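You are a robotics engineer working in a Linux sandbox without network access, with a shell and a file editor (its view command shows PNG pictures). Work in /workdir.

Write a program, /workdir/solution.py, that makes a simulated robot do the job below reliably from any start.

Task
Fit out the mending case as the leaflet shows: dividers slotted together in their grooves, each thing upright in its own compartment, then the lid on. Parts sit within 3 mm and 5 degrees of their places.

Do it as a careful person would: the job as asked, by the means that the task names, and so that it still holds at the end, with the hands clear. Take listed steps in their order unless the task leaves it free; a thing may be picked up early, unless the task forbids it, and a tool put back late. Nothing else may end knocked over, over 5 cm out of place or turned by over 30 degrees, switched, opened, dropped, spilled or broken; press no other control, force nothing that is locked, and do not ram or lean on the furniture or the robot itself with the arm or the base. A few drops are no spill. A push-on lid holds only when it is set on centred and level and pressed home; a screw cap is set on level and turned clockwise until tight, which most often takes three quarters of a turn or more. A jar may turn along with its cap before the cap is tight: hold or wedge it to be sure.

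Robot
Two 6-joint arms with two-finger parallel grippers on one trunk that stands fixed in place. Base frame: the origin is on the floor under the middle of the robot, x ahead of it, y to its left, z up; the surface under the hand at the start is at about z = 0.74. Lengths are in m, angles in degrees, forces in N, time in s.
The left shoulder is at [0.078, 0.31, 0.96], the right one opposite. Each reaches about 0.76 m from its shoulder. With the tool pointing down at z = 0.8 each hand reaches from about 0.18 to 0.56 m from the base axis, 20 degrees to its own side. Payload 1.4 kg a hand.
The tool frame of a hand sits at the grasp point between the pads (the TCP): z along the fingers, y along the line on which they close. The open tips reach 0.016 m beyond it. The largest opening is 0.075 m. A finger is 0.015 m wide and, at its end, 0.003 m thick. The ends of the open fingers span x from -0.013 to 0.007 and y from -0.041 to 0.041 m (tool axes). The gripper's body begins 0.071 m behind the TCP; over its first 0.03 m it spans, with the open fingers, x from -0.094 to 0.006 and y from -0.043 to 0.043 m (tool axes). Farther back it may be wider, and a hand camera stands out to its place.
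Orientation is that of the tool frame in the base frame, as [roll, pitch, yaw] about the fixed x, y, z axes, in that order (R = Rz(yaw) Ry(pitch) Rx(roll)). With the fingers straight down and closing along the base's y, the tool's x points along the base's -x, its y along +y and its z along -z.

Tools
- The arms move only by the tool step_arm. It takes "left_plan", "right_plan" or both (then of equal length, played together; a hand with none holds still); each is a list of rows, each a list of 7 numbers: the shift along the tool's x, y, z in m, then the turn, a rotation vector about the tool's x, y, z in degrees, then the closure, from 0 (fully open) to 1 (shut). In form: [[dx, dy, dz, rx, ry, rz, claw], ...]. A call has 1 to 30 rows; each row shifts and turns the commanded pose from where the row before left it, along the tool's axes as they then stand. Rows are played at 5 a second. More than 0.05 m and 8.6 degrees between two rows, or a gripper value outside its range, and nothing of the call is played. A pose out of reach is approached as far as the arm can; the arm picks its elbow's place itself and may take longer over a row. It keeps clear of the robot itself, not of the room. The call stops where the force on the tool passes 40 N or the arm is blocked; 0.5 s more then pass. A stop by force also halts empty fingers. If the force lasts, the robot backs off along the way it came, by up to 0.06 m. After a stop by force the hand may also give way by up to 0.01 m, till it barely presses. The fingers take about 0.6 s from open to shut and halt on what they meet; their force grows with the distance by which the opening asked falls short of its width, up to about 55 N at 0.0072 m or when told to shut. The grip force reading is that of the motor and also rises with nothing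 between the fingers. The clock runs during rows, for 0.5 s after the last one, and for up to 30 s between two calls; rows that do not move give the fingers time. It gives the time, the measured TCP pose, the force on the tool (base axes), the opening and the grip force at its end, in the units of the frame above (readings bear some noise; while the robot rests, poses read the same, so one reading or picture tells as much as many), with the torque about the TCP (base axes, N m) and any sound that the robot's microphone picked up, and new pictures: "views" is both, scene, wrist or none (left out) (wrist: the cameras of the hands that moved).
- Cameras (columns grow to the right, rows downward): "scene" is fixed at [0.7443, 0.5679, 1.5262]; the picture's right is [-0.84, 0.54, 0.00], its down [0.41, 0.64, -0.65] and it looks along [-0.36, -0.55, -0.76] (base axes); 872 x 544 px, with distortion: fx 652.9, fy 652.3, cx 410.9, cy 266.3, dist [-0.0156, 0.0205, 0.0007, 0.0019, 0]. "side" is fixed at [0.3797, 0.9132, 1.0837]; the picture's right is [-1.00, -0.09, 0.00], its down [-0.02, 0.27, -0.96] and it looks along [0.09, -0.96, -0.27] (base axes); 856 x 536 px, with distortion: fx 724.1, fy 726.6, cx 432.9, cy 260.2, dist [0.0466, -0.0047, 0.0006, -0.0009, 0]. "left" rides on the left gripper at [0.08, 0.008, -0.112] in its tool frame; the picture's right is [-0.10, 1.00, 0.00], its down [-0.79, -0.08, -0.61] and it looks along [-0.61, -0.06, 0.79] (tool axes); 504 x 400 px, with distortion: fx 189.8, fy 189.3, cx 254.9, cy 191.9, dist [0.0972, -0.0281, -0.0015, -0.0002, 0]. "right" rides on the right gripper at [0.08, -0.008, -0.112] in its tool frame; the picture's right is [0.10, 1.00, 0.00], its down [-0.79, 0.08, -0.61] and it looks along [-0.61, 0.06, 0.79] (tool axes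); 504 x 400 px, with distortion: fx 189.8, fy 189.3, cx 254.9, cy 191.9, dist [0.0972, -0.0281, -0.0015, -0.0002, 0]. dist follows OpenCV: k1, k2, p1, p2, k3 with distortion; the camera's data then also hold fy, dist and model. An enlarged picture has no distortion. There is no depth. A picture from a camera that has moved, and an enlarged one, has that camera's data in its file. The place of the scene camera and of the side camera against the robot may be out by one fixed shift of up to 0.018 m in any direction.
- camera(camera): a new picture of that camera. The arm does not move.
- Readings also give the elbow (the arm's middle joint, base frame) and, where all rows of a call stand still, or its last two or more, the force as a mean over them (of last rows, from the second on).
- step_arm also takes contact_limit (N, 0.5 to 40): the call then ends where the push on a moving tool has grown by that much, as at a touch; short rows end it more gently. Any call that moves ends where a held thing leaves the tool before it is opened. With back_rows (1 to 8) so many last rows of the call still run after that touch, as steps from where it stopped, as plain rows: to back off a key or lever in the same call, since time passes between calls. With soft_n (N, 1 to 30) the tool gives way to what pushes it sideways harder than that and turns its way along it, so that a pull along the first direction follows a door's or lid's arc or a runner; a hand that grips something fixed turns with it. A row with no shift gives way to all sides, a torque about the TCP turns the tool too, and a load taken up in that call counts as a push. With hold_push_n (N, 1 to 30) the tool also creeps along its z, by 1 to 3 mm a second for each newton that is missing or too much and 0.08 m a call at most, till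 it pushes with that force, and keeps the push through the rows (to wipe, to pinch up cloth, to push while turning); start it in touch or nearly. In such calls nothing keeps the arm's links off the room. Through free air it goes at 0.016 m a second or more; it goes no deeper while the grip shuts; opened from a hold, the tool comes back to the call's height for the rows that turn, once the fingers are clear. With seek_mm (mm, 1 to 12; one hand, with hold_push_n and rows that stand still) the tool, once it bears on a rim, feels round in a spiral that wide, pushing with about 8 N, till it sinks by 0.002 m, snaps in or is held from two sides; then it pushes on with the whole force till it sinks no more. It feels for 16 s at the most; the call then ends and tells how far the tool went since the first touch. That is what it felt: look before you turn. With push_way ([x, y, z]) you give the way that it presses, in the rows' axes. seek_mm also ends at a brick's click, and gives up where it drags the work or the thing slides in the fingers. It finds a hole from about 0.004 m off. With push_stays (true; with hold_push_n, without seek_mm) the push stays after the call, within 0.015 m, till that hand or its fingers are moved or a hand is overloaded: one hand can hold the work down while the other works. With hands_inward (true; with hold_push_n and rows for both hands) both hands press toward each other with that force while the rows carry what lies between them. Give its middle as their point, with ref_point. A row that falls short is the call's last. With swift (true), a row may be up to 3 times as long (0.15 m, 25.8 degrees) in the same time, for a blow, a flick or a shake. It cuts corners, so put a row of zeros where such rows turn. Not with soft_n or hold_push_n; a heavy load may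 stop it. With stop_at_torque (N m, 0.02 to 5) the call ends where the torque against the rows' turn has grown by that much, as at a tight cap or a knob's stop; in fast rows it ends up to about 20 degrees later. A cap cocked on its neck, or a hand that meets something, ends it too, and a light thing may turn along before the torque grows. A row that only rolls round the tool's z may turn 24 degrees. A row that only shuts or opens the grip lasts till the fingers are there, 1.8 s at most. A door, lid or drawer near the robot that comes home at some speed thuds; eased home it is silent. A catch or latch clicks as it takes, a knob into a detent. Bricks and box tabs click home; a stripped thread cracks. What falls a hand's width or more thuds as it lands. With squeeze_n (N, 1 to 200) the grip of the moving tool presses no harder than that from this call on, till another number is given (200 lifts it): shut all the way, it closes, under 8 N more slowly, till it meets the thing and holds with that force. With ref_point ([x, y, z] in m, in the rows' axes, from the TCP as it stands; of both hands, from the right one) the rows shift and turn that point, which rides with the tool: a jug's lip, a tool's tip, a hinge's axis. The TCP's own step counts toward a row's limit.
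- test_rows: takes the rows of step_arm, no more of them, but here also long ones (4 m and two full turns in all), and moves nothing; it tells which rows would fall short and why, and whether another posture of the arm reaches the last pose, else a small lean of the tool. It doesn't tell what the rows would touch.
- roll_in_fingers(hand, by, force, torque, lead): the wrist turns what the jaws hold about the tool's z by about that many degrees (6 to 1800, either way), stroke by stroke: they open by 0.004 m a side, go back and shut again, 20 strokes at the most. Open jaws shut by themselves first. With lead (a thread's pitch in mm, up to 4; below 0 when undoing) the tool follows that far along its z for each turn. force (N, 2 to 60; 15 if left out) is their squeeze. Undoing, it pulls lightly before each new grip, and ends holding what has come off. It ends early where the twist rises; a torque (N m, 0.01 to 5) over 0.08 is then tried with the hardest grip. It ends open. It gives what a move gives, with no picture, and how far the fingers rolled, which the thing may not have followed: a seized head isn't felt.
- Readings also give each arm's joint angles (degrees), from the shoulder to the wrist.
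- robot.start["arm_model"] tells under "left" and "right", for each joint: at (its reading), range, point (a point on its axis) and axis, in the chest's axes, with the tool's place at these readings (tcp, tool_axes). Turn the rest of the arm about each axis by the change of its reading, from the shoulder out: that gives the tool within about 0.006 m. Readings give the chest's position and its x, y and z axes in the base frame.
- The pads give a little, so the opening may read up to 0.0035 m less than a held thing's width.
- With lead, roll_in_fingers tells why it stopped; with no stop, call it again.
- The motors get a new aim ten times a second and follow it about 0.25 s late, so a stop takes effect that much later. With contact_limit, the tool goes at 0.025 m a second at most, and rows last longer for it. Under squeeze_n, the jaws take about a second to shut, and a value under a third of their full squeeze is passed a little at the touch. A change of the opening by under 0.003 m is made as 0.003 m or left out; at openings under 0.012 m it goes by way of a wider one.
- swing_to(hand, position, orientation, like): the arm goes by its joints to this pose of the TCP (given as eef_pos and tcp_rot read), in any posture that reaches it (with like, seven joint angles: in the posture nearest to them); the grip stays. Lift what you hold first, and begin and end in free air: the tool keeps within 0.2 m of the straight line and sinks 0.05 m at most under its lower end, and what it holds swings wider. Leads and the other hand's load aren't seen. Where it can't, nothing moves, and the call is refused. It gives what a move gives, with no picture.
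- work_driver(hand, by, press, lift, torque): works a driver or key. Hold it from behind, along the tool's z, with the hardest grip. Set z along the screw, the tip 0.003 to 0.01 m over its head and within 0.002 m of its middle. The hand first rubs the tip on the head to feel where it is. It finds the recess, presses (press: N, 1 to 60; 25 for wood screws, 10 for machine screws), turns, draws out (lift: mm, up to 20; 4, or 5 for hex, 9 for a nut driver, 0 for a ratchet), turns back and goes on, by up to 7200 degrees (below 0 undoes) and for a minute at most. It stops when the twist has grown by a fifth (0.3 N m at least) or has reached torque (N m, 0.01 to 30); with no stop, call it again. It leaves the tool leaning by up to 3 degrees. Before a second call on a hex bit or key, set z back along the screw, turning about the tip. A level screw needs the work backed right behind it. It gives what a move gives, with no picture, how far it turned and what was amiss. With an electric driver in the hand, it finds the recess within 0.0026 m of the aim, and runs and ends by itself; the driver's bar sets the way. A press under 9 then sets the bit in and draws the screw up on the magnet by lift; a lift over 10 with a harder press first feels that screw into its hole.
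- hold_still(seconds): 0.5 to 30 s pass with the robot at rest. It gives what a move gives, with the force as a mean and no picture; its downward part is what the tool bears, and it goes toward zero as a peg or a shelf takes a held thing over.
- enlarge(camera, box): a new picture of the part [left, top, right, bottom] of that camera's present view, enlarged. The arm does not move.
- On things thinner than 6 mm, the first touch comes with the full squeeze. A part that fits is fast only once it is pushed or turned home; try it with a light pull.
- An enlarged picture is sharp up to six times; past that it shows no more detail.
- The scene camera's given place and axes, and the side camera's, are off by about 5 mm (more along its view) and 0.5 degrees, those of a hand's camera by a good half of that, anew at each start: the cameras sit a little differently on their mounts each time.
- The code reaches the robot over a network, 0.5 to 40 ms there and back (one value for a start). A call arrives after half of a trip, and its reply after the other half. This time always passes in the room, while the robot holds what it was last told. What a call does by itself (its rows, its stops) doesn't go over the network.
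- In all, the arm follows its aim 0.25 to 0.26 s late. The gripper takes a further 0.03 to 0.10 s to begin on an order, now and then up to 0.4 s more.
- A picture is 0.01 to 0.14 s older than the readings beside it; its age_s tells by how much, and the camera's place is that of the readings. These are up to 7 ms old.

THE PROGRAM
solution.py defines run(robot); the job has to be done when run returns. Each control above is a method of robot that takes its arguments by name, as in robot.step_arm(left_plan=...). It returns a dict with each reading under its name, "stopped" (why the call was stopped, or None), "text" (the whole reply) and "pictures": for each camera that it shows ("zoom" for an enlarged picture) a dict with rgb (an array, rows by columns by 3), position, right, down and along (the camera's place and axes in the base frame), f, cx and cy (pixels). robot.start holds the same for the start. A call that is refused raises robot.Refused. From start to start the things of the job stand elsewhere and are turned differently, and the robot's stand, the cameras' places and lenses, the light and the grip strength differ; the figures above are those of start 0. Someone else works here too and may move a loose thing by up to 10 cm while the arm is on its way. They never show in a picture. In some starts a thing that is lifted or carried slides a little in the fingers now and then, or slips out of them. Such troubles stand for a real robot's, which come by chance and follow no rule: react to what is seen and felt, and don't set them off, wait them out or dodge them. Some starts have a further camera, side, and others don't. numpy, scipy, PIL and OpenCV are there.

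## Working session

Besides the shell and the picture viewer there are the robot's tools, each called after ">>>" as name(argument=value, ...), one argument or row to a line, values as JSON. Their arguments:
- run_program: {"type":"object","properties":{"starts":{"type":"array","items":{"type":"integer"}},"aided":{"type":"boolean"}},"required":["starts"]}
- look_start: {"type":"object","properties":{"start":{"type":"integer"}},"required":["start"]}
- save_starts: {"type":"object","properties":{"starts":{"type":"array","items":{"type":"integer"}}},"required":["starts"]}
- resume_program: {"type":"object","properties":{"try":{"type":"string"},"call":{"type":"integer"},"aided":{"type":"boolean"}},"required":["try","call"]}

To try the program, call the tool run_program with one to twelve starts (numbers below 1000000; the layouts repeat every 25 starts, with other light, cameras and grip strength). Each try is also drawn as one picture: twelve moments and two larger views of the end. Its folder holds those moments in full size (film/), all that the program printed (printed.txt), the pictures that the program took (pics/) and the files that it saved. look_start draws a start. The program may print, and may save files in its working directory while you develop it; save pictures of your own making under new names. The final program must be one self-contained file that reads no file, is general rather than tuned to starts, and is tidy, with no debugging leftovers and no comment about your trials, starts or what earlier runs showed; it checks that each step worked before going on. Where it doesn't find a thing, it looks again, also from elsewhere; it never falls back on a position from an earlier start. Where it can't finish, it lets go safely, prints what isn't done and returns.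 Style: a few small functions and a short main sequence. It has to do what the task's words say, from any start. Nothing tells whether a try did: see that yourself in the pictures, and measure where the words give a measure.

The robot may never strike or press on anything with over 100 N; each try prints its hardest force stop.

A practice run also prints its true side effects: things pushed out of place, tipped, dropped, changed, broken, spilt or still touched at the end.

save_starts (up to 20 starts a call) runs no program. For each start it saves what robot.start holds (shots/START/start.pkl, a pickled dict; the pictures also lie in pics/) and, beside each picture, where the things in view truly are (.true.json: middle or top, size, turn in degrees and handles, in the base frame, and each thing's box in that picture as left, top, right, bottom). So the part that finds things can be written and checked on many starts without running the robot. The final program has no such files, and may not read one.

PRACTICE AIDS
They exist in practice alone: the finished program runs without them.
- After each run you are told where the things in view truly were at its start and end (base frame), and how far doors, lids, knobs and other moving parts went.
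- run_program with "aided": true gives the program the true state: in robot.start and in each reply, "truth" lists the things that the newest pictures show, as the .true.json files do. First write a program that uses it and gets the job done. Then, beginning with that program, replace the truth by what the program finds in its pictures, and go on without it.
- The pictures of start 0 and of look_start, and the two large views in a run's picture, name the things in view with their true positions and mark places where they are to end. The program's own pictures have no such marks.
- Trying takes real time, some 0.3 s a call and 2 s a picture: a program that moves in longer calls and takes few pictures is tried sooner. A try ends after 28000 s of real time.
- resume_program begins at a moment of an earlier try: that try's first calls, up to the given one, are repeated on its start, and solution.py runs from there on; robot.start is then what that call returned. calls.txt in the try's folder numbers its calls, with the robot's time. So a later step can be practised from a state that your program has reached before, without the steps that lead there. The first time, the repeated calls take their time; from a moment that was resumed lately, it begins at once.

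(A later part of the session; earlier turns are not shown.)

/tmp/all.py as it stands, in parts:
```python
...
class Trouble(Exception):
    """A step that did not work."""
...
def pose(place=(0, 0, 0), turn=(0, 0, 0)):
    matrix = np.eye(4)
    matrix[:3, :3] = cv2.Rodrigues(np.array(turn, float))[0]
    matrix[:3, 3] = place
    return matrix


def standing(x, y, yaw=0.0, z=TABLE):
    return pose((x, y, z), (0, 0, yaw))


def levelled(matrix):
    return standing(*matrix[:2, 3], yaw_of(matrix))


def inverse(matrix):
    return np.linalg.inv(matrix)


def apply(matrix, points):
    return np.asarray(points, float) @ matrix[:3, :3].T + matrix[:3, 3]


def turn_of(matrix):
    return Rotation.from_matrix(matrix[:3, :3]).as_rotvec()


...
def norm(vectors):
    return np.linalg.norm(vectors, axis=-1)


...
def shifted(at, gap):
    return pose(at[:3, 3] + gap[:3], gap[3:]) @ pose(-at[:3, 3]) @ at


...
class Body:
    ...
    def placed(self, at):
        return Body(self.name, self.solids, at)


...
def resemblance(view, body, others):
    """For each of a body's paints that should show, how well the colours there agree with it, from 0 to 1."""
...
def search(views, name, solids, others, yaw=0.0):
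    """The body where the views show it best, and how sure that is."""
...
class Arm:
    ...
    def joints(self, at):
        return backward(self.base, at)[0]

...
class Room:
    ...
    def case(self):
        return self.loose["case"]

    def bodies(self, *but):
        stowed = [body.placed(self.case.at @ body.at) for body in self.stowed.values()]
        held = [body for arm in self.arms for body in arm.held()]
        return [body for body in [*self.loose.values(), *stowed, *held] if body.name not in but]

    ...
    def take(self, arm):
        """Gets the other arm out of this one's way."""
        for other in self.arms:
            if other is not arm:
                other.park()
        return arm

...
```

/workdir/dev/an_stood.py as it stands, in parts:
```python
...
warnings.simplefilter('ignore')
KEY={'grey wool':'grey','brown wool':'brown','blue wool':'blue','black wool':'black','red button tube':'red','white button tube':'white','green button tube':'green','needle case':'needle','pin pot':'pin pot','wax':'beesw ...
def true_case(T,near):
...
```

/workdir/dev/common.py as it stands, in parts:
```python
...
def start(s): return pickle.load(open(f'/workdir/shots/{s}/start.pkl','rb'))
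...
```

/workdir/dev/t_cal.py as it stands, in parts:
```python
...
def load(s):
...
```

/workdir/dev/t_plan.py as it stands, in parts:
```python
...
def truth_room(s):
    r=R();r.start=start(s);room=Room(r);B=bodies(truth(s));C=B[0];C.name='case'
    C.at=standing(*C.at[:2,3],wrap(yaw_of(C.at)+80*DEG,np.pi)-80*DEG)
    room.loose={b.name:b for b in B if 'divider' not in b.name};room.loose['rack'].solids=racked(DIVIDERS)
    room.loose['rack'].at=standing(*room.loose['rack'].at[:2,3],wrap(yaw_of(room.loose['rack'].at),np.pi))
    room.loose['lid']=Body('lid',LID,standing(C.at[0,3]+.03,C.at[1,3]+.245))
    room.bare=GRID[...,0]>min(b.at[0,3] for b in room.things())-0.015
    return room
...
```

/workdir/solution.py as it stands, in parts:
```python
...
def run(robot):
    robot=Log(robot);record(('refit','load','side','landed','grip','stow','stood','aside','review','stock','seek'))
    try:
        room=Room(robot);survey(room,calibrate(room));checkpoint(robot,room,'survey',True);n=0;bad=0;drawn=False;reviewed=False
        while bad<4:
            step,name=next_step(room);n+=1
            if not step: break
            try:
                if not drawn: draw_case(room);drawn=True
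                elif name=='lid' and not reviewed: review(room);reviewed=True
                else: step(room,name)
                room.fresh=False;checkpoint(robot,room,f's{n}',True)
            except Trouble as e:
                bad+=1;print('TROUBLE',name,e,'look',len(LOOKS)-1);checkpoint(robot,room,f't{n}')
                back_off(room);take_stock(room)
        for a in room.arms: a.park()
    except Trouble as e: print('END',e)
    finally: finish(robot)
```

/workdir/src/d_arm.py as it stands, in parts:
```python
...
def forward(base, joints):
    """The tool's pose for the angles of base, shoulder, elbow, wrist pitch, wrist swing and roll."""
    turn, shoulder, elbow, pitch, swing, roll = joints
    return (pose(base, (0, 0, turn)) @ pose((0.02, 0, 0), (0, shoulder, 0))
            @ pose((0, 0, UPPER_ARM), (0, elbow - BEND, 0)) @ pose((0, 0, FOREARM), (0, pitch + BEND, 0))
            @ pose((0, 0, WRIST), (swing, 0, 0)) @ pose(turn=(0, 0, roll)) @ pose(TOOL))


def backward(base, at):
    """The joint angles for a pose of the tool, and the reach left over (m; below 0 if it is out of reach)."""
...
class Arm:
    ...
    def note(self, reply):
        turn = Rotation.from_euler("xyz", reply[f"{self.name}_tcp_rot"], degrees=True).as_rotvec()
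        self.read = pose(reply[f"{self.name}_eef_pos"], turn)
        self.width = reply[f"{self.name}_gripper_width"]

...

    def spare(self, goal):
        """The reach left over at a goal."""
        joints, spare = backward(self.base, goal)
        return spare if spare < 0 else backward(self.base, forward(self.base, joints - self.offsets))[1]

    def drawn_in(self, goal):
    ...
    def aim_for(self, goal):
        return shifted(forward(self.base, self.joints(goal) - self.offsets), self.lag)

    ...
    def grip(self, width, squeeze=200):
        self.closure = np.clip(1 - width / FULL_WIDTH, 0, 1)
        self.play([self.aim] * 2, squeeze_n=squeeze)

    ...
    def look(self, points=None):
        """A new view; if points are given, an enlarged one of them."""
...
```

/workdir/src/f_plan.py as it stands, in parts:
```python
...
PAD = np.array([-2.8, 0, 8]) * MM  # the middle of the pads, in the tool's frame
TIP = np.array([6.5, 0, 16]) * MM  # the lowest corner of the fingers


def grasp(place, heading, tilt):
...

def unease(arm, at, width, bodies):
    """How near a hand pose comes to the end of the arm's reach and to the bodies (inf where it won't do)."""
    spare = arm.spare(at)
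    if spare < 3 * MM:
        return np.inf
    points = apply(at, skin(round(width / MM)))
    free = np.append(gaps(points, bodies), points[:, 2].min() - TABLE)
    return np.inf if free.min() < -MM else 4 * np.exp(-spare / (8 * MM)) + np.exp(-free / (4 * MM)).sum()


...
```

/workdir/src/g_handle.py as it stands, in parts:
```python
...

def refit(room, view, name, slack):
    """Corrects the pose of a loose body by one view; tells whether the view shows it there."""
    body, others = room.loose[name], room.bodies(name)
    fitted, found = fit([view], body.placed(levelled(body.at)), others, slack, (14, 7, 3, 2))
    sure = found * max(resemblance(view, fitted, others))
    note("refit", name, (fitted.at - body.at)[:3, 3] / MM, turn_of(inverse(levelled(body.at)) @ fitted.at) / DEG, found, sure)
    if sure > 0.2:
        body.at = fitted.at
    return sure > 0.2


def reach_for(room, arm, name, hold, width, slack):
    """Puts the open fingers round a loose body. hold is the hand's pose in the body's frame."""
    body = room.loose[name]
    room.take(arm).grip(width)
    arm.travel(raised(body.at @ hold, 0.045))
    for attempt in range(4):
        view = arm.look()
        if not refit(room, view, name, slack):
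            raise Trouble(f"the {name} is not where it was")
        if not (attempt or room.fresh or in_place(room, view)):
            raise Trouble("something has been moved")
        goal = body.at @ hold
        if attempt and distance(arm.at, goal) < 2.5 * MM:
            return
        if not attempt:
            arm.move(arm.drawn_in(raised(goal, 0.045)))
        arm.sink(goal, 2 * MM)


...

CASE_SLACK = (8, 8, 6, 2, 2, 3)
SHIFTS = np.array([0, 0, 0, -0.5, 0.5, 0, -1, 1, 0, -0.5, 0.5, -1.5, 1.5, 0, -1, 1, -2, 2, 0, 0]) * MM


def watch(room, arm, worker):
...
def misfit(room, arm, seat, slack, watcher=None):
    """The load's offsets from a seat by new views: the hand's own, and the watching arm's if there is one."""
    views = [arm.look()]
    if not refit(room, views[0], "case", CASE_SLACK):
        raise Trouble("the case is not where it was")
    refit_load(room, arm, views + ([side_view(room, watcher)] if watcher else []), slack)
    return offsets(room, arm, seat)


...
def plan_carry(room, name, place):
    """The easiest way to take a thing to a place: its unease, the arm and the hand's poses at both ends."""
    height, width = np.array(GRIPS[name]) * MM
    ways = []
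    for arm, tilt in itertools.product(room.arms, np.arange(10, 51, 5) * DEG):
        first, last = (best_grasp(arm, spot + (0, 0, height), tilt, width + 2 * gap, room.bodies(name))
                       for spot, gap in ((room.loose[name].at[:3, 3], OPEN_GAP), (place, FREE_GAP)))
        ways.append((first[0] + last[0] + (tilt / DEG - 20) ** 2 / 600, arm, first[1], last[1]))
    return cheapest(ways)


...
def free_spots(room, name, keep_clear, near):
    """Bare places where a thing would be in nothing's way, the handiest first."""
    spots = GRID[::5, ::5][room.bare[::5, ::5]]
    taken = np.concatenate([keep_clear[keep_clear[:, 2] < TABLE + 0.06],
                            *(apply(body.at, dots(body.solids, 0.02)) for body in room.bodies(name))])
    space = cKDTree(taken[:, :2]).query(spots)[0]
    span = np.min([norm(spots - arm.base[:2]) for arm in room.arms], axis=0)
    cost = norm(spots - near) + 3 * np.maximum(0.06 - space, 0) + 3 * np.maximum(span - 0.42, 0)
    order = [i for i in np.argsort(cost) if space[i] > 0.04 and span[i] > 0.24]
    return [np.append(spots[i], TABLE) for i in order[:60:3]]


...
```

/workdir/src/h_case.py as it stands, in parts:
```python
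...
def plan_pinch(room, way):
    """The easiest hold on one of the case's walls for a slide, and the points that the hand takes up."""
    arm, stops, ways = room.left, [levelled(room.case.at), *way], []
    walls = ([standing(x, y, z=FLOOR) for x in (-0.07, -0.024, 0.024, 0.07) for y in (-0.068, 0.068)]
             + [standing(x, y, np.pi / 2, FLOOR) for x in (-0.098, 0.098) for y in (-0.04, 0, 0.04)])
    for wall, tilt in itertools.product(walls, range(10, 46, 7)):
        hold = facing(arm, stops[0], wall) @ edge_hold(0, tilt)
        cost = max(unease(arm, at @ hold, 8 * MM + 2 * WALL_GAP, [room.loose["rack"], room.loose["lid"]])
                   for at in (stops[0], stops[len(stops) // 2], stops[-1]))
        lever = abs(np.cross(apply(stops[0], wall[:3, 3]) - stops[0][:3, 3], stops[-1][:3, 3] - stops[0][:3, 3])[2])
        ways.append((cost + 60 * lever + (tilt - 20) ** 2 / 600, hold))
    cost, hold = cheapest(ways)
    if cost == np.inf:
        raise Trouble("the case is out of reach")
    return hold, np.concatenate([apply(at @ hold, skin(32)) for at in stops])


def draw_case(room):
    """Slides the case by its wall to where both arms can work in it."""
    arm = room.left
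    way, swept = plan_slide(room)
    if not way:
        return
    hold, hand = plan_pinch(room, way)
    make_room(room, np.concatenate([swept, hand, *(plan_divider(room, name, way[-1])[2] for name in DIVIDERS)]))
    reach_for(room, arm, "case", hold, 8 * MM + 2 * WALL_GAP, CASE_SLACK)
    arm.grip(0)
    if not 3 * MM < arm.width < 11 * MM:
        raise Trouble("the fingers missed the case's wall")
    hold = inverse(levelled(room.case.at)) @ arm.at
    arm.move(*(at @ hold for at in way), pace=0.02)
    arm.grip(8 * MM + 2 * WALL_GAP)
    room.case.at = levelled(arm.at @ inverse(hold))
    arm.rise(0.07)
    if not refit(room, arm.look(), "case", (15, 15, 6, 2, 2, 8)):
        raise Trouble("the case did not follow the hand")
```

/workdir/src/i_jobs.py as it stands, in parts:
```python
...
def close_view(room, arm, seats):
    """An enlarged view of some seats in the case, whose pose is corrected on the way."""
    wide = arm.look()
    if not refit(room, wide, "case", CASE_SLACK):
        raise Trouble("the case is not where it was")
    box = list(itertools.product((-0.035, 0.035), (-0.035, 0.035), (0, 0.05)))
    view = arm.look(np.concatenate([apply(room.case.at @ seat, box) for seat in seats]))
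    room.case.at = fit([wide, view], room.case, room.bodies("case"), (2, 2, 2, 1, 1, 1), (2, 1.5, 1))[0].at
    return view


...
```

View /tmp/a.png

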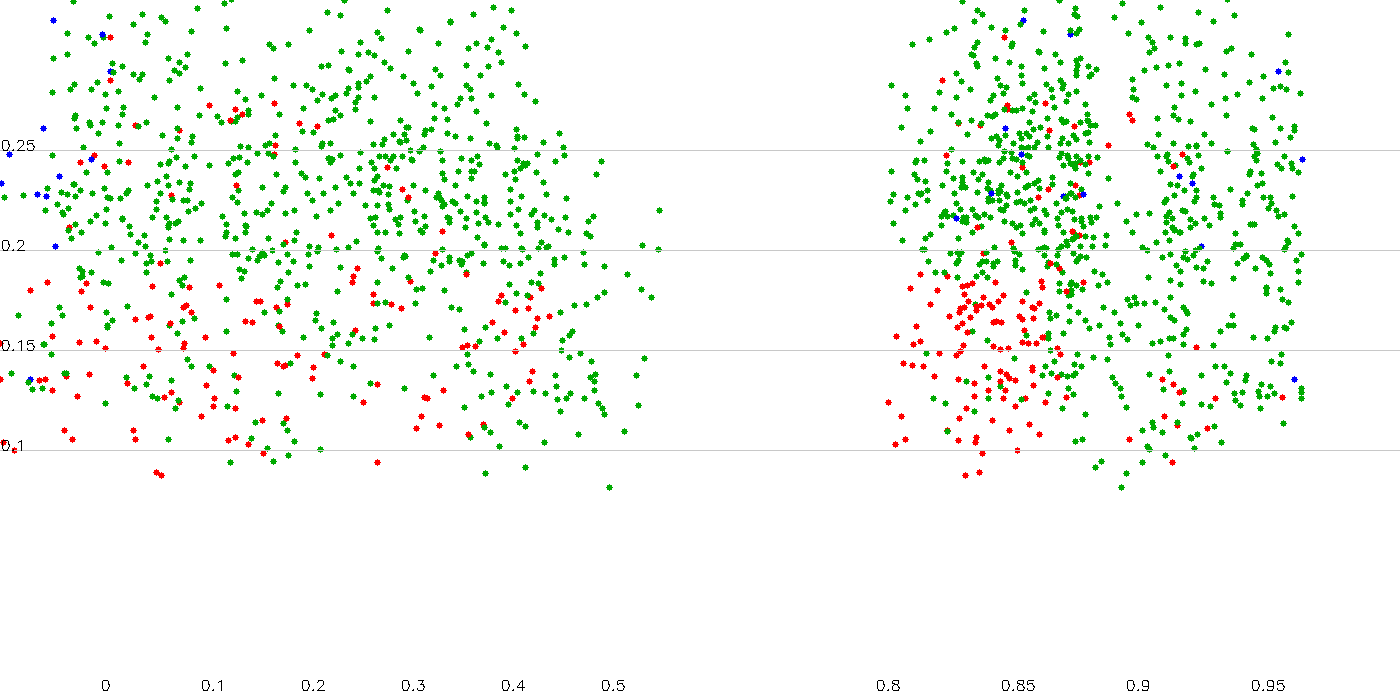

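```bash
cd /workdir; dev/py - <<'EOF'
from live import *
import re
from t_plan import truth_room
from scipy.optimize import differential_evolution
room=truth_room(9)
O=pickle.load(open('runs/032_start9/probe.pkl','rb'))
print({re.sub(r'short by.*','',t)[30:] for n,g,t in O if 'fall short' in t and 'body' not in t})
print(room.left.robot.start['arm_model']['left'] if 0 else [j['range'] for j in room.left.robot.start['arm_model']['left']['joints']] if 'joints' in room.left.robot.start['arm_model']['left'] else list(room.left.robot.start['arm_model']['left']))
J=np.array([[*(getattr(room,n).joints(g)/DEG*[getattr(room,n).side,1,1,1,1,1]),'fall short' in t] for n,g,t in O if 'body' not in t]);K=J[J[:,0]<-47];print(K[np.argsort(K[:,0])][:,[0,1,2,3,6]].round().astype(int).tolist())
G=np.array([g for n,g,t in O]);side=np.array([getattr(room,n).side for n,g,t in O]);bad=np.array(["robot's body" in t for n,g,t in O])
cam=G[:,:3,3]+G[:,:3,0]*.08-G[:,:3,2]*.112;tcp=G[:,:3,3]
def box(p,X,Y,Z):
    d=np.stack([p[:,0]-X,np.abs(p[:,1])-Y,p[:,2]-Z],1);return norm(np.maximum(d,0))+np.minimum(d.max(1),0)
def f(q): return np.minimum(box(cam,*q[:3])-q[3],box(tcp,*q[:3])-q[4])
r=differential_evolution(lambda q:(1/(1+np.exp(np.clip(np.where(bad,-1,1)*f(q)/.002,-50,50)))).sum(),[(.05,.25),(.3,.5),(.7,.9),(0,.08),(0,.1)],seed=0);print(r.x.round(3),r.fun)
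e=f(r.x);print('missed',[(cam[i].round(2).tolist(),tcp[i].round(2).tolist(),round(e[i],3)) for i in np.flatnonzero(bad&(e>0))]);print('false',(~bad&(e<0)).sum())
EOF
```

```text
{"w 1, 2 (row 1: the arm can't take that pose from this posture; ", 'ow 2 (row 2: joint 3 at its end (1 is at the shoulder); ', 'w 1 (row 1: joint 4 at its end (1 is at the shoulder); ', "w 1 (row 1: the arm can't take that pose from this posture; ", 'ow 1 (row 1: joint 4 at its end (1 is at the shoulder); ', "ow 1 (row 1: the arm can't take that pose from this posture; "}
['at', 'range', 'point', 'axis', 'slides', 'tcp', 'tool_axes']
[[-73, 21, 109, 22, 0], [-73, 34, 87, 39, 0], [-72, 39, 88, 33, 0], [-70, 33, 86, 49, 0], [-70, 40, 87, 31, 0], [-70, 28, 96, 36, 0], [-70, 48, 62, 64, 1], [-69, 30, 95, 40, 0], [-68, 44, 69, 58, 0], [-68, 36, 83, 47, 0], [-68, 43, 80, 43, 0], [-68, 33, 99, 25, 0], [-67, 57, 64, 53, 0], [-67, 22, 108, 20, 0], [-67, 42, 93, 34, 0], [-67, 40, 86, 37, 0], [-67, 41, 74, 59, 0], [-67, 39, 88, 33, 0], [-66, 51, 76, 44, 0], [-66, 23, 114, 22, 0], [-66, 46, 74, 46, 0], [-66, 50, 78, 47, 0], [-66, 49, 80, 33, 0], [-65, 16, 115, 22, 0], [-65, 20, 107, 40, 0], [-65, 41, 95, 27, 0], [-65, 45, 78, 37, 0], [-65, 24, 116, 9, 0], [-65, 46, 85, 37, 0], [-65, 36, 94, 28, 0], [-64, 44, 78, 44, 0], [-64, 26, 99, 51, 0], [-64, 38, 100, 36, 0], [-64, 44, 96, 23, 0], [-63, 50, 67, 56, 0], [-63, 47, 72, 49, 0], [-63, 39, 77, 52, 0], [-63, 54, 61, 60, 1], [-63, 36, 95, 21, 0], [-63, 29, 103, 35, 0], [-63, 58, 62, 48, 1], [-63, 41, 83, 49, 0], [-63, 45, 87, 38, 0], [-63, 38, 99, 29, 0], [-62, 10, 120, 33, 0], [-62, 38, 90, 30, 0], [-62, 49, 81, 29, 0], [-62, 48, 70, 53, 0], [-62, 27, 98, 37, 0], [-62, 48, 84, 28, 0], [-62, 56, 66, 53, 0], [-61, 34, 90, 24, 0], [-61, 45, 94, 25, 0], [-61, 50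, 68, 55, 0], [-61, 37, 81, 44, 0], [-61, 56, 66, 44, 0], [-61, 44, 90, 37, 0], [-61, 45, 90, 29, 0], [-61, 43, 70, 59, 0], [-61, 26, 100, 32, 0], [-61, 44, 99, 8, 0], [-60, 62, 60, 46, 1], [-60, 29, 93, 48, 0], [-60, 41, 83, 44, 0], [-60, 13, 128, 15, 0], [-60, 33, 108, 28, 0], [-60, 24, 126, 2, 0], [-60, 55, 68, 42, 0], [-60, 51, 76, 39, 0], [-60, 24, 111, 31, 0], [-59, 16, 115, 18, 0], [-59, 29, 129, -10, 0], [-59, 38, 106, 25, 0], [-59, 57, 71, 38, 0], [-59, 56, 72, 43, 0], [-59, 36, 86, 32, 0], [-59, -2, 134, 25, 0], [-59, 41, 94, 34, 0], [-59, 51, 77, 47, 0], [-59, 33, 109, 29, 0], [-59, 15, 123, 29, 0], [-59, 23, 102, 35, 0], [-59, 52, 73, 47, 0], [-59, 77, 30, 66, 1], [-59, 68, 49, 53, 1], [-59, 46, 67, 50, 0], [-59, 35, 84, 48, 0], [-59, 38, 102, 13, 0], [-59, 43, 71, 49, 0], [-59, 41, 94, 36, 0], [-58, 61, 57, 56, 1], [-58, 57, 70, 42, 0], [-58, 39, 98, 30, 0], [-58, 11, 118, 36, 0], [-58, 40, 78, 42, 0], [-58, 39, 98, 34, 0], [-58, 0, 141, 25, 0], [-58, 5, 129, 14, 0], [-58, 38, 107, 21, 0], [-57, 40, 88, 24, 0], [-57, -15, 145, 25, 0], [-57, 48, 85, 20, 0], [-57, 44, 89, 35, 0], [-57, 27, 119, 26, 0], [-57, 57, 73, 25, 0], [-57, 21, 129, 26, 0], [-57, 42, 100, 26, 0], [-57, 53, 74, 35, 0], [-57, 46, 85, 41, 0], [-57, 11, 118, 42, 0], [-57, 41, 74, 49, 0], [-57, 36, 103, 31, 0], [-57, 46, 64, 58, 1], [-56, 25, 129, -9, 0], [-56, 33, 119, 2, 0], [-56, 16, 112, 48, 0], [-56, 52, 80, 41, 0], [-56, 45, 97, 23, 0], [-56, 36, 108, 7, 0], [-56, 36, 103, 29, 0], [-56, 43, 90, 31, 0], [-56, 30, 102, 33, 0], [-56, 31, 111, 28, 0], [-56, 47, 85, 29, 0], [-55, 41, 103, 20, 0], [-55, 2, 128, 35, 0], [-55, 46, 87, 29, 0], [-55, 48, 71, 43, 0], [-55, 57, 65, 49, 1], [-55, 2, 128, 36, 0], [-55, 32, 101, 20, 0], [-55, 40, 75, 57, 0], [-55, 24, 111, 33, 0], [-55, 36, 94, 21, 0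], [-55, 37, 104, 14, 0], [-55, 58, 52, 65, 1], [-55, 43, 91, 30, 0], [-55, 31, 101, 30, 0], [-55, 15, 112, 42, 0], [-55, 50, 67, 54, 1], [-54, 34, 86, 38, 0], [-54, 35, 97, 16, 0], [-54, 29, 93, 53, 0], [-54, 17, 120, 29, 0], [-54, 12, 130, 15, 0], [-54, 39, 105, 21, 0], [-54, 41, 99, 8, 0], [-54, 40, 97, 29, 0], [-54, 35, 109, 13, 0], [-54, 34, 85, 57, 0], [-54, 20, 108, 32, 0], [-54, 60, 59, 55, 1], [-54, 20, 108, 31, 0], [-54, 62, 60, 47, 1], [-54, 35, 107, 15, 0], [-54, 53, 79, 29, 0], [-53, 6, 125, 28, 0], [-53, 35, 94, 44, 0], [-53, 23, 125, 19, 0], [-53, 35, 108, 14, 0], [-53, 27, 97, 40, 0], [-53, 27, 125, -2, 0], [-53, 34, 109, 17, 0], [-53, 42, 100, 22, 0], [-53, 46, 86, 40, 0], [-53, 9, 131, 31, 0], [-53, 4, 126, 43, 0], [-53, 38, 100, 35, 0], [-53, 54, 70, 48, 0], [-52, 56, 74, 30, 0], [-52, 8, 138, 0, 0], [-52, 61, 62, 52, 1], [-52, 41, 97, 17, 0], [-52, 45, 67, 59, 1], [-52, 31, 116, 3, 0], [-52, 31, 119, 16, 0], [-52, 8, 122, 37, 0], [-51, 28, 118, 17, 0], [-51, 32, 88, 53, 0], [-51, 34, 115, 10, 0], [-51, 39, 89, 32, 0], [-51, 48, 74, 38, 0], [-51, 39, 99, 26, 0], [-51, 31, 119, -3, 0], [-51, 27, 96, 45, 0], [-51, 19, 112, 18, 0], [-51, 28, 118, 26, 0], [-51, 2, 129, 38, 0], [-51, 39, 105, 28, 0], [-51, 41, 94, 35, 0], [-50, 28, 123, 1, 0], [-50, 9, 145, 11, 0], [-50, 30, 115, 23, 0], [-50, 14, 115, 29, 0], [-50, 22, 134, -9, 0], [-50, 48, 88, 35, 0], [-50, 19, 110, 32, 0], [-50, 41, 84, 43, 0], [-50, 42, 100, 33, 0], [-50, 28, 111, 8, 0], [-49, -16, 146, 27, 0], [-49, 34, 107, 29, 0], [-49, 41, 95, 26, 0], [-49, 9, 121, 37, 0], [-49, 1, 130, 36, 0], [-49, 43, 91, 40, 0], [-49, 19, 139, 10, 0], [-49, 4, 139, 13, 0], [-49, 22, 114, 31, 0], [-49, 40, 76, 57, 0], [-49, 22, 136, 0, 0], [-48, 29, 124, 13, 0], [-48, 44, 99, 21, 0], [-48, 52, 79, 45, 0], [-48,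 40, 88, 26, 0], [-48, 42, 72, 62, 1], [-48, 7, 136, 25, 0], [-48, 33, 99, 21, 0], [-48, 26, 128, 19, 0], [-48, 26, 121, 28, 0], [-47, 23, 130, 0, 0], [-47, 31, 113, 27, 0], [-47, 28, 120, 7, 0], [-47, 21, 116, 27, 0], [-47, 33, 109, 31, 0]]
[0.12 0.39 0.79 0.08 0.1 ] 46.438403932062656
missed [([0.12, 0.31, 0.92], [0.22, 0.35, 0.83], np.float64(0.002)), ([0.17, 0.44, 0.83], [0.27, 0.51, 0.76], np.float64(0.004)), ([0.21, 0.33, 0.84], [0.23, 0.44, 0.76], np.float64(0.016)), ([0.12, 0.32, 0.96], [0.22, 0.28, 0.87], np.float64(0.02)), ([0.13, 0.32, 0.94], [0.22, 0.39, 0.87], np.float64(0.027)), ([0.16, 0.04, 0.87], [0.26, 0.06, 0.78], np.float64(0.005)), ([0.24, 0.03, 0.89], [0.22, -0.06, 0.78], np.float64(0.003)), ([0.25, 0.22, 0.88], [0.23, 0.13, 0.78], np.float64(0.007)), ([0.18, 0.42, 0.84], [0.29, 0.48, 0.78], np.float64(0.006)), ([0.25, 0.04, 0.84], [0.23, -0.07, 0.76], np.float64(0.003)), ([0.26, 0.11, 0.85], [0.24, 0.01, 0.76], np.float64(0.018)), ([0.15, 0.1, 0.87], [0.22, 0.02, 0.78], np.float64(0.001)), ([0.18, -0.06, 0.85], [0.27, -0.14, 0.78], np.float64(0.001)), ([0.26, -0.14, 0.85], [0.23, -0.03, 0.78], np.float64(0.003)), ([0.3, -0.01, 0.85], [0.24, 0.09, 0.78], np.float64(0.018)), ([0.17, -0.29, 0.86], [0.28, -0.31, 0.78], np.float64(0.008)), ([0.12, -0.31, 0.93], [0.2, -0.4, 0.87], np.float64(0.007)), ([0.13, -0.27, 0.92], [0.26, -0.31, 0.87], np.float64(0.049)), ([0.17, -0.43, 0.86], [0.28, -0.42, 0.78], np.float64(0.014)), ([0.18, -0.4, 0.85], [0.26, -0.49, 0.78], np.float64(0.007)), ([0.22, -0.34, 0.88], [0.21, -0.44, 0.78], np.float64(0.005))]
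false 20
```

```bash
cd /workdir; dev/py - <<'EOF'
from live import *
from scipy.optimize import differential_evolution
O=[o for o in pickle.load(open('runs/032_start9/probe.pkl','rb')) if 'body' in o[2] or 'every' in o[2]]
bad=np.array(["robot's body" in t for n,g,t in O])
K=np.array([(80,0,-112),(-70,0,-75),(0,0,0)])*MM
P=np.array([apply(g,K) for n,g,t in O]);P[:,:,1]=np.abs(P[:,:,1])
def f(q):
    d=P-q[:3];b=norm(np.maximum(d,0))+np.minimum(d.max(2),0)-q[3:6]
    return np.minimum(b.min(1),norm(P[:,0,:2]-(.06,.3))-q[6])
r=differential_evolution(lambda q:(np.where(bad,3,1)/(1+np.exp(np.clip(np.where(bad,-1,1)*f(q)/.002,-50,50)))).sum(),[(.05,.25),(.3,.5),(.7,.9),(0,.1),(0,.12),(0,.1),(.03,.12)],seed=0,popsize=25);print(r.x.round(3),r.fun)
e=f(r.x);print('missed',np.sort(e[bad])[-12:].round(3),'false',(~bad&(e<0)).sum(),np.sort(e[~bad])[:8].round(3))
i=np.flatnonzero(bad)[np.argsort(e[bad])[-4:]];print(P[i].round(2).tolist())
EOF
```

```text
[0.19 0.45 0.87 0.   0.07 0.   0.08] 48.35621337247117
missed [-0.   -0.   -0.   -0.   -0.   -0.   -0.   -0.   -0.   -0.    0.    0.01] false 30 [-0.03 -0.03 -0.02 -0.02 -0.02 -0.02 -0.01 -0.01]
[[[0.12, 0.07, 0.92], [0.24, 0.04, 0.91], [0.2, 0.0, 0.83]], [[0.1, 0.03, 0.9], [0.23, 0.05, 0.92], [0.2, 0.03, 0.83]], [[0.13, 0.06, 0.91], [0.24, 0.17, 0.92], [0.21, 0.13, 0.83]], [[0.19, 0.36, 0.82], [0.32, 0.43, 0.86], [0.3, 0.42, 0.76]]]
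```

```bash
cd /workdir; python3 - <<'EOF'
def sub(f,a,b,n=1):
    s=open(f).read();assert a in s,(f,a);open(f,'w').write(s.replace(a,b) if n==0 else s.replace(a,b,n))
sub('src/f_plan.py','''def unease(arm, at, width, bodies):
    """How near a hand pose comes to the end of the arm's reach and to the bodies (inf where it won't do)."""
    spare = arm.spare(at)
''','''def trunk_gap(arm, at):
    """How far a hand pose keeps the camera and the gripper's body off the robot's trunk and the arm's own foot."""
    points = apply(arm.reading(at), [(0.08, 0, -0.112), (-0.07, 0, -0.075)])
    beyond = np.abs(points) - TRUNK
    outside = norm(np.maximum(beyond, 0)) + np.minimum(beyond.max(1), 0)
    return min(outside[0], outside[1] - 0.07, norm(points[0, :2] - arm.base[:2]) - 0.08)


def unease(arm, at, width, bodies):
    """How near a hand pose comes to the end of the arm's reach and to the bodies (inf where it won't do)."""
    spare = min(arm.spare(at), trunk_gap(arm, at) - 5 * MM)
''')
sub('src/f_plan.py','''TIP = np.array([6.5, 0, 16]) * MM  # the lowest corner of the fingers
''','''TIP = np.array([6.5, 0, 16]) * MM  # the lowest corner of the fingers
TRUNK = np.array([0.19, 0.45, 0.87])  # the far corner of the space that the robot keeps its hands out of
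''')
sub('src/d_arm.py','''    def spare(self, goal):
        """The reach left over at a goal."""
        joints, spare = backward(self.base, goal)
        return spare if spare < 0 else backward(self.base, forward(self.base, joints - self.offsets))[1]
''','''    def reading(self, at):
        """What the robot reads when the hand truly is at a pose."""
        return forward(self.base, self.joints(at) - self.offsets)

    def spare(self, goal):
        """The reach left over at a goal."""
        spare = backward(self.base, goal)[1]
        return spare if spare < 0 else backward(self.base, self.reading(goal))[1]
''')
sub('src/d_arm.py','return shifted(forward(self.base, self.joints(goal) - self.offsets), self.lag)','return shifted(self.reading(goal), self.lag)')
sub('src/g_handle.py','''    fitted, found = fit([view], body.placed(levelled(body.at)), others, slack, (14, 7, 3, 2))
    sure = found * max(resemblance(view, fitted, others))
    note("refit", name, (fitted.at - body.at)[:3, 3] / MM, turn_of(inverse(levelled(body.at)) @ fitted.at) / DEG, found, sure)
    if sure > 0.2:
        body.at = fitted.at
    return sure > 0.2
''','''    fitted, found = fit([view], body, others, slack, (14, 7, 3, 2))
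    sure = found * max(resemblance(view, fitted, others))
    note("refit", name, (fitted.at - body.at)[:3, 3] / MM, turn_of(inverse(body.at) @ fitted.at) / DEG, found, sure)
    if sure > 0.2:
        body.at = fitted.at
    return sure > 0.2


def refit_case(room, view, slack=CASE_SLACK):
    room.case.at = levelled(room.case.at)
    if not refit(room, view, "case", slack):
        raise Trouble("the case is not where it was")
''')
sub('src/g_handle.py','''CASE_SLACK = (8, 8, 6, 2, 2, 3)
SHIFTS''','''SHIFTS''')
sub('src/g_handle.py','''def refit(room, view''','''CASE_SLACK = (8, 8, 6, 2, 2, 3)


def refit(room, view''')
sub('src/g_handle.py','''    body = room.loose[name]
    room.take(arm).grip(width)
''','''    body = room.loose[name]
    body.at = levelled(body.at)
    room.take(arm).grip(width)
''')
sub('src/g_handle.py','''        if not refit(room, view, name, slack):
            raise Trouble(f"the {name} is not where it was")
''','''        if not (refit(room, view, name, slack) or attempt and max(resemblance(view, body, room.bodies(name))) > 0.3):
            raise Trouble(f"the {name} is not where it was")
''')
sub('src/g_handle.py','''    if not refit(room, views[0], "case", CASE_SLACK):
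        raise Trouble("the case is not where it was")
''','''    refit_case(room, views[0])
''')
sub('src/i_jobs.py','''    if not refit(room, wide, "case", CASE_SLACK):
        raise Trouble("the case is not where it was")
''','''    refit_case(room, wide)
''')
sub('src/h_case.py','''    if not refit(room, arm.look(), "case", (15, 15, 6, 2, 2, 8)):
        raise Trouble("the case did not follow the hand")
''','''    refit_case(room, arm.look(), (15, 15, 6, 2, 2, 8))
''')
sub('src/h_case.py','if not 3 * MM < arm.width < 11 * MM:','if not 3 * MM < arm.width < 16 * MM:')
sub('src/h_case.py','''[standing(x, y, z=FLOOR) for x in (-0.07, -0.024, 0.024, 0.07) for y in (-0.068, 0.068)]
             + [standing(x, y, np.pi / 2, FLOOR) for''','''[standing(x, y, z=0.008) for x in (-0.07, -0.024, 0.024, 0.07) for y in (-0.068, 0.068)]
             + [standing(x, y, np.pi / 2, 0.008) for''')
sub('src/g_handle.py','''    for arm, tilt in itertools.product(room.arms, np.arange(10, 51, 5) * DEG):''','''    for arm, tilt in itertools.product([arm for arm in room.arms if not arm.load], np.arange(10, 51, 5) * DEG):''')
sub('src/g_handle.py','''    spots = GRID[::5, ::5][room.bare[::5, ::5]]''','''    spots = GRID[::5, ::5][room.bare[::5, ::5] & (GRID[::5, ::5, 0] > TRUNK[0] + 0.09)]''')
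EOF
sed -i 's/                back_off(room);take_stock(room)/                back_off(room);take_stock(room);drawn=bool(room.stowed)/' solution.py
cat runs/03[01]_start*/notes.txt | grep " load " | dev/py -c "
import sys,re
for l in sys.stdin:
    m=re.search(r'load (.*?) \[(.*?)\] \[(.*?)\]',l);v=[float(x) for x in (m[2]+' '+m[3]).split()]
    if max(abs(x) for x in v)>3.2 or float(l.split()[-1])<.4: print(l.strip())
"; for s in 6 7 8; do echo == $s; grep -h "stood\|review" runs/031_start$s/notes.txt | sed 's/.*stood //; s/.*review /R:/; s/ button tube//; s/ wool//; s/ *-\?0\. *\]/]/' | dev/py -c "
import sys,re
for l in sys.stdin:
    m=re.match(r'(.*?) \[(.*?)\] (.*)',l);v=[float(x) for x in m[2].split()];print(m[1][:6],'%.1f'%(v[0]**2+v[1]**2)**.5,m[3],end='; ')
"; echo; grep -c landed runs/031_start$s/notes.txt; done; (timeout 550 dev/py dev/t_all.py 0 1 2 3 4 5 6 7 8 9 10 11 12 > /tmp/t1 & timeout 550 dev/py dev/t_all.py 13 14 15 16 17 18 19 20 21 22 23 24 > /tmp/t2; wait); cat /tmp/t1 /tmp/t2 | sed 's/[lr][0-9]*:0\.[0-9] //g'
```

```text
[207] load lid [-4.5 -2.7 -1.7] [1.  0.4 0.3] 0.86
[169] load lid [-5.8  7.9 -0. ] [ 0.643 -0.511  0.268] 0.86
== 6
grey 3.3 0.78; grey 1.8 0.62; grey 1.2 0.86; brown 0.3 0.70; blue 1.0 0.79; black 1.5 0.78; red 2.1 0.61; red 2.0 0.66; red 1.4 0.62; white 1.4 0.66; green 1.7 0.60; green 1.4 0.59; needle 1.9 0.62; needle 0.5 0.51; pin po 0.7 0.50; wax 0.8 0.48; chalk 0.8 0.44; stand 2.4 0.63; stand 1.7 0.65; thimbl 1.2 0.69; R:grey 0.7 0.87; R:brow 0.6 0.81; R:blue 0.8 0.83; R:blac 1.6 0.89; R:red 1.4 0.76; R:whit 1.2 0.60; R:gree 1.9 0.40; R:need 0.6 0.49; R:pin  0.6 0.76; R:wax 0.7 0.63; R:chal 0.8 0.63; R:stan 1.6 0.64; R:thim 1.0 0.67; 
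8
== 7
grey 1.7 0.85; grey 1.4 0.71; brown 0.5 0.70; blue 1.1 0.79; black 2.0 0.75; black 2.7 0.81; black 1.1 0.74; red 0.5 0.64; white 2.1 0.55; white 0.7 0.55; green 0.6 0.65; needle 1.3 0.36; pin po 0.6 0.46; wax 1.6 0.57; wax 0.5 0.58; chalk 1.2 0.45; stand 4.5 0.67; stand 1.8 0.52; stand 1.6 0.60; thimbl 1.1 0.51; R:grey 1.8 0.84; R:brow 1.0 0.80; R:blue 1.0 0.75; R:blac 1.3 0.76; R:red 0.5 0.73; R:whit 1.0 0.65; R:gree 1.2 0.49; R:need 1.0 0.49; R:pin  0.1 0.69; R:wax 0.7 0.66; R:chal 1.1 0.55; R:stan 2.0 0.68; R:thim 0.6 0.58; 
12
== 8
grey 1.6 0.67; brown 0.5 0.75; blue 0.7 0.82; black 2.2 0.85; black 1.5 0.81; red 1.1 0.65; white 1.2 0.50; green 1.2 0.60; needle 1.8 0.53; needle 0.9 0.52; pin po 0.9 0.48; wax 1.6 0.61; wax 2.2 0.65; wax 1.3 0.67; chalk 1.8 0.44; chalk 0.8 0.48; stand 1.6 0.66; thimbl 1.4 0.62; R:grey 1.3 0.84; R:brow 0.6 0.82; R:blue 1.2 0.80; R:blac 1.9 0.63; R:red 0.6 0.70; R:whit 1.1 0.38; R:gree 1.2 0.59; R:need 1.0 0.42; R:pin  1.0 0.37; R:wax 1.2 0.47; R:chal 0.9 0.55; R:stan 1.6 0.59; R:thim 1.1 0.58; 
9
0 0 l40:1.2 ? ? ? 11s
1 0 r20:1.1 ? ? ? 9s
2 5 l45:2.3 ? ? ? 18s
3 5 l30:1.4 TROUBLE no room for wax 33s
4 3 l15:1.0 ? ? ? 15s
5 1 ? ? ? 13s
6 3 r35:1.0 ? ? ? 18s
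7 2 ? ? ? 17s
8 3 ? ? ? 18s
9 1 l20:1.1 l10:1.1 ? ? ? 14s
10 4 ? ? ? 13s
11 2 ? ? ? 16s
12 3 ? ? ? 18s
13 1 ? ? ? 14s
14 6 ? ? ? 21s
15 1 ? ? ? 15s
16 2 l10:1.6 l10:1.1 ? ? ? 18s
17 0 ? ? ? 8s
18 0 l10:1.4 ? ? ? 8s
19 3 ? ? ? 17s
20 1 ? ? ? 13s
21 3 ? ? ? 20s
22 2 ? ? ? 16s
23 0 l10:1.2 ? ? ? 9s
24 5 ? ? ? 20s
```

```bash
cd /workdir; ls; wc -l src/*.py dev/*.py solution.py; cat solution.py
```

```text
dev
pics
runs
shots
solution.py
src
start0
view
    72 src/a_base.py
   132 src/b_shapes.py
   343 src/c_vision.py
   197 src/d_arm.py
   165 src/e_room.py
    67 src/f_plan.py
   223 src/g_handle.py
   140 src/h_case.py
   158 src/i_jobs.py
    40 src/k_main.py
    24 dev/an_stood.py
    26 dev/col1.py
    55 dev/col2.py
    28 dev/col3.py
    43 dev/col4.py
    26 dev/col5.py
    28 dev/common.py
    24 dev/err1.py
    21 dev/err2.py
    43 dev/err3.py
    20 dev/err4.py
    25 dev/err5.py
    41 dev/exp0.py
    25 dev/fitcase.py
     4 dev/fitcase2.py
    60 dev/geo.py
    30 dev/kin.py
    17 dev/lagan.py
    35 dev/lib.py
    73 dev/live.py
     7 dev/mkviews.py
    16 dev/mont.py
    15 dev/moves.py
    20 dev/rect.py
    28 dev/rep.py
     5 dev/show.py
    17 dev/sol_div.py
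    22 dev/sol_full.py
    29 dev/t_all.py
    24 dev/t_cal.py
     9 dev/t_find.py
    22 dev/t_plan.py
    11 dev/t_survey.py
    12 dev/top.py
    45 dev/wrap.py
    22 solution.py
  2489 total
import sys
sys.path.insert(0,'/workdir/dev')
from live import *
import lib
def run(robot):
    robot=Log(robot);record(('refit','load','side','landed','grip','stow','stood','aside','review','stock','seek'))
    try:
        room=Room(robot);survey(room,calibrate(room));checkpoint(robot,room,'survey',True);n=0;bad=0;drawn=False;reviewed=False
        while bad<4:
            step,name=next_step(room);n+=1
            if not step: break
            try:
                if not drawn: draw_case(room);drawn=True
                elif name=='lid' and not reviewed: review(room);reviewed=True
                else: step(room,name)
                room.fresh=False;checkpoint(robot,room,f's{n}',True)
            except Trouble as e:
                bad+=1;print('TROUBLE',name,e,'look',len(LOOKS)-1);checkpoint(robot,room,f't{n}')
                back_off(room);take_stock(room);drawn=bool(room.stowed)
        for a in room.arms: a.park()
    except Trouble as e: print('END',e)
    finally: finish(robot)
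```

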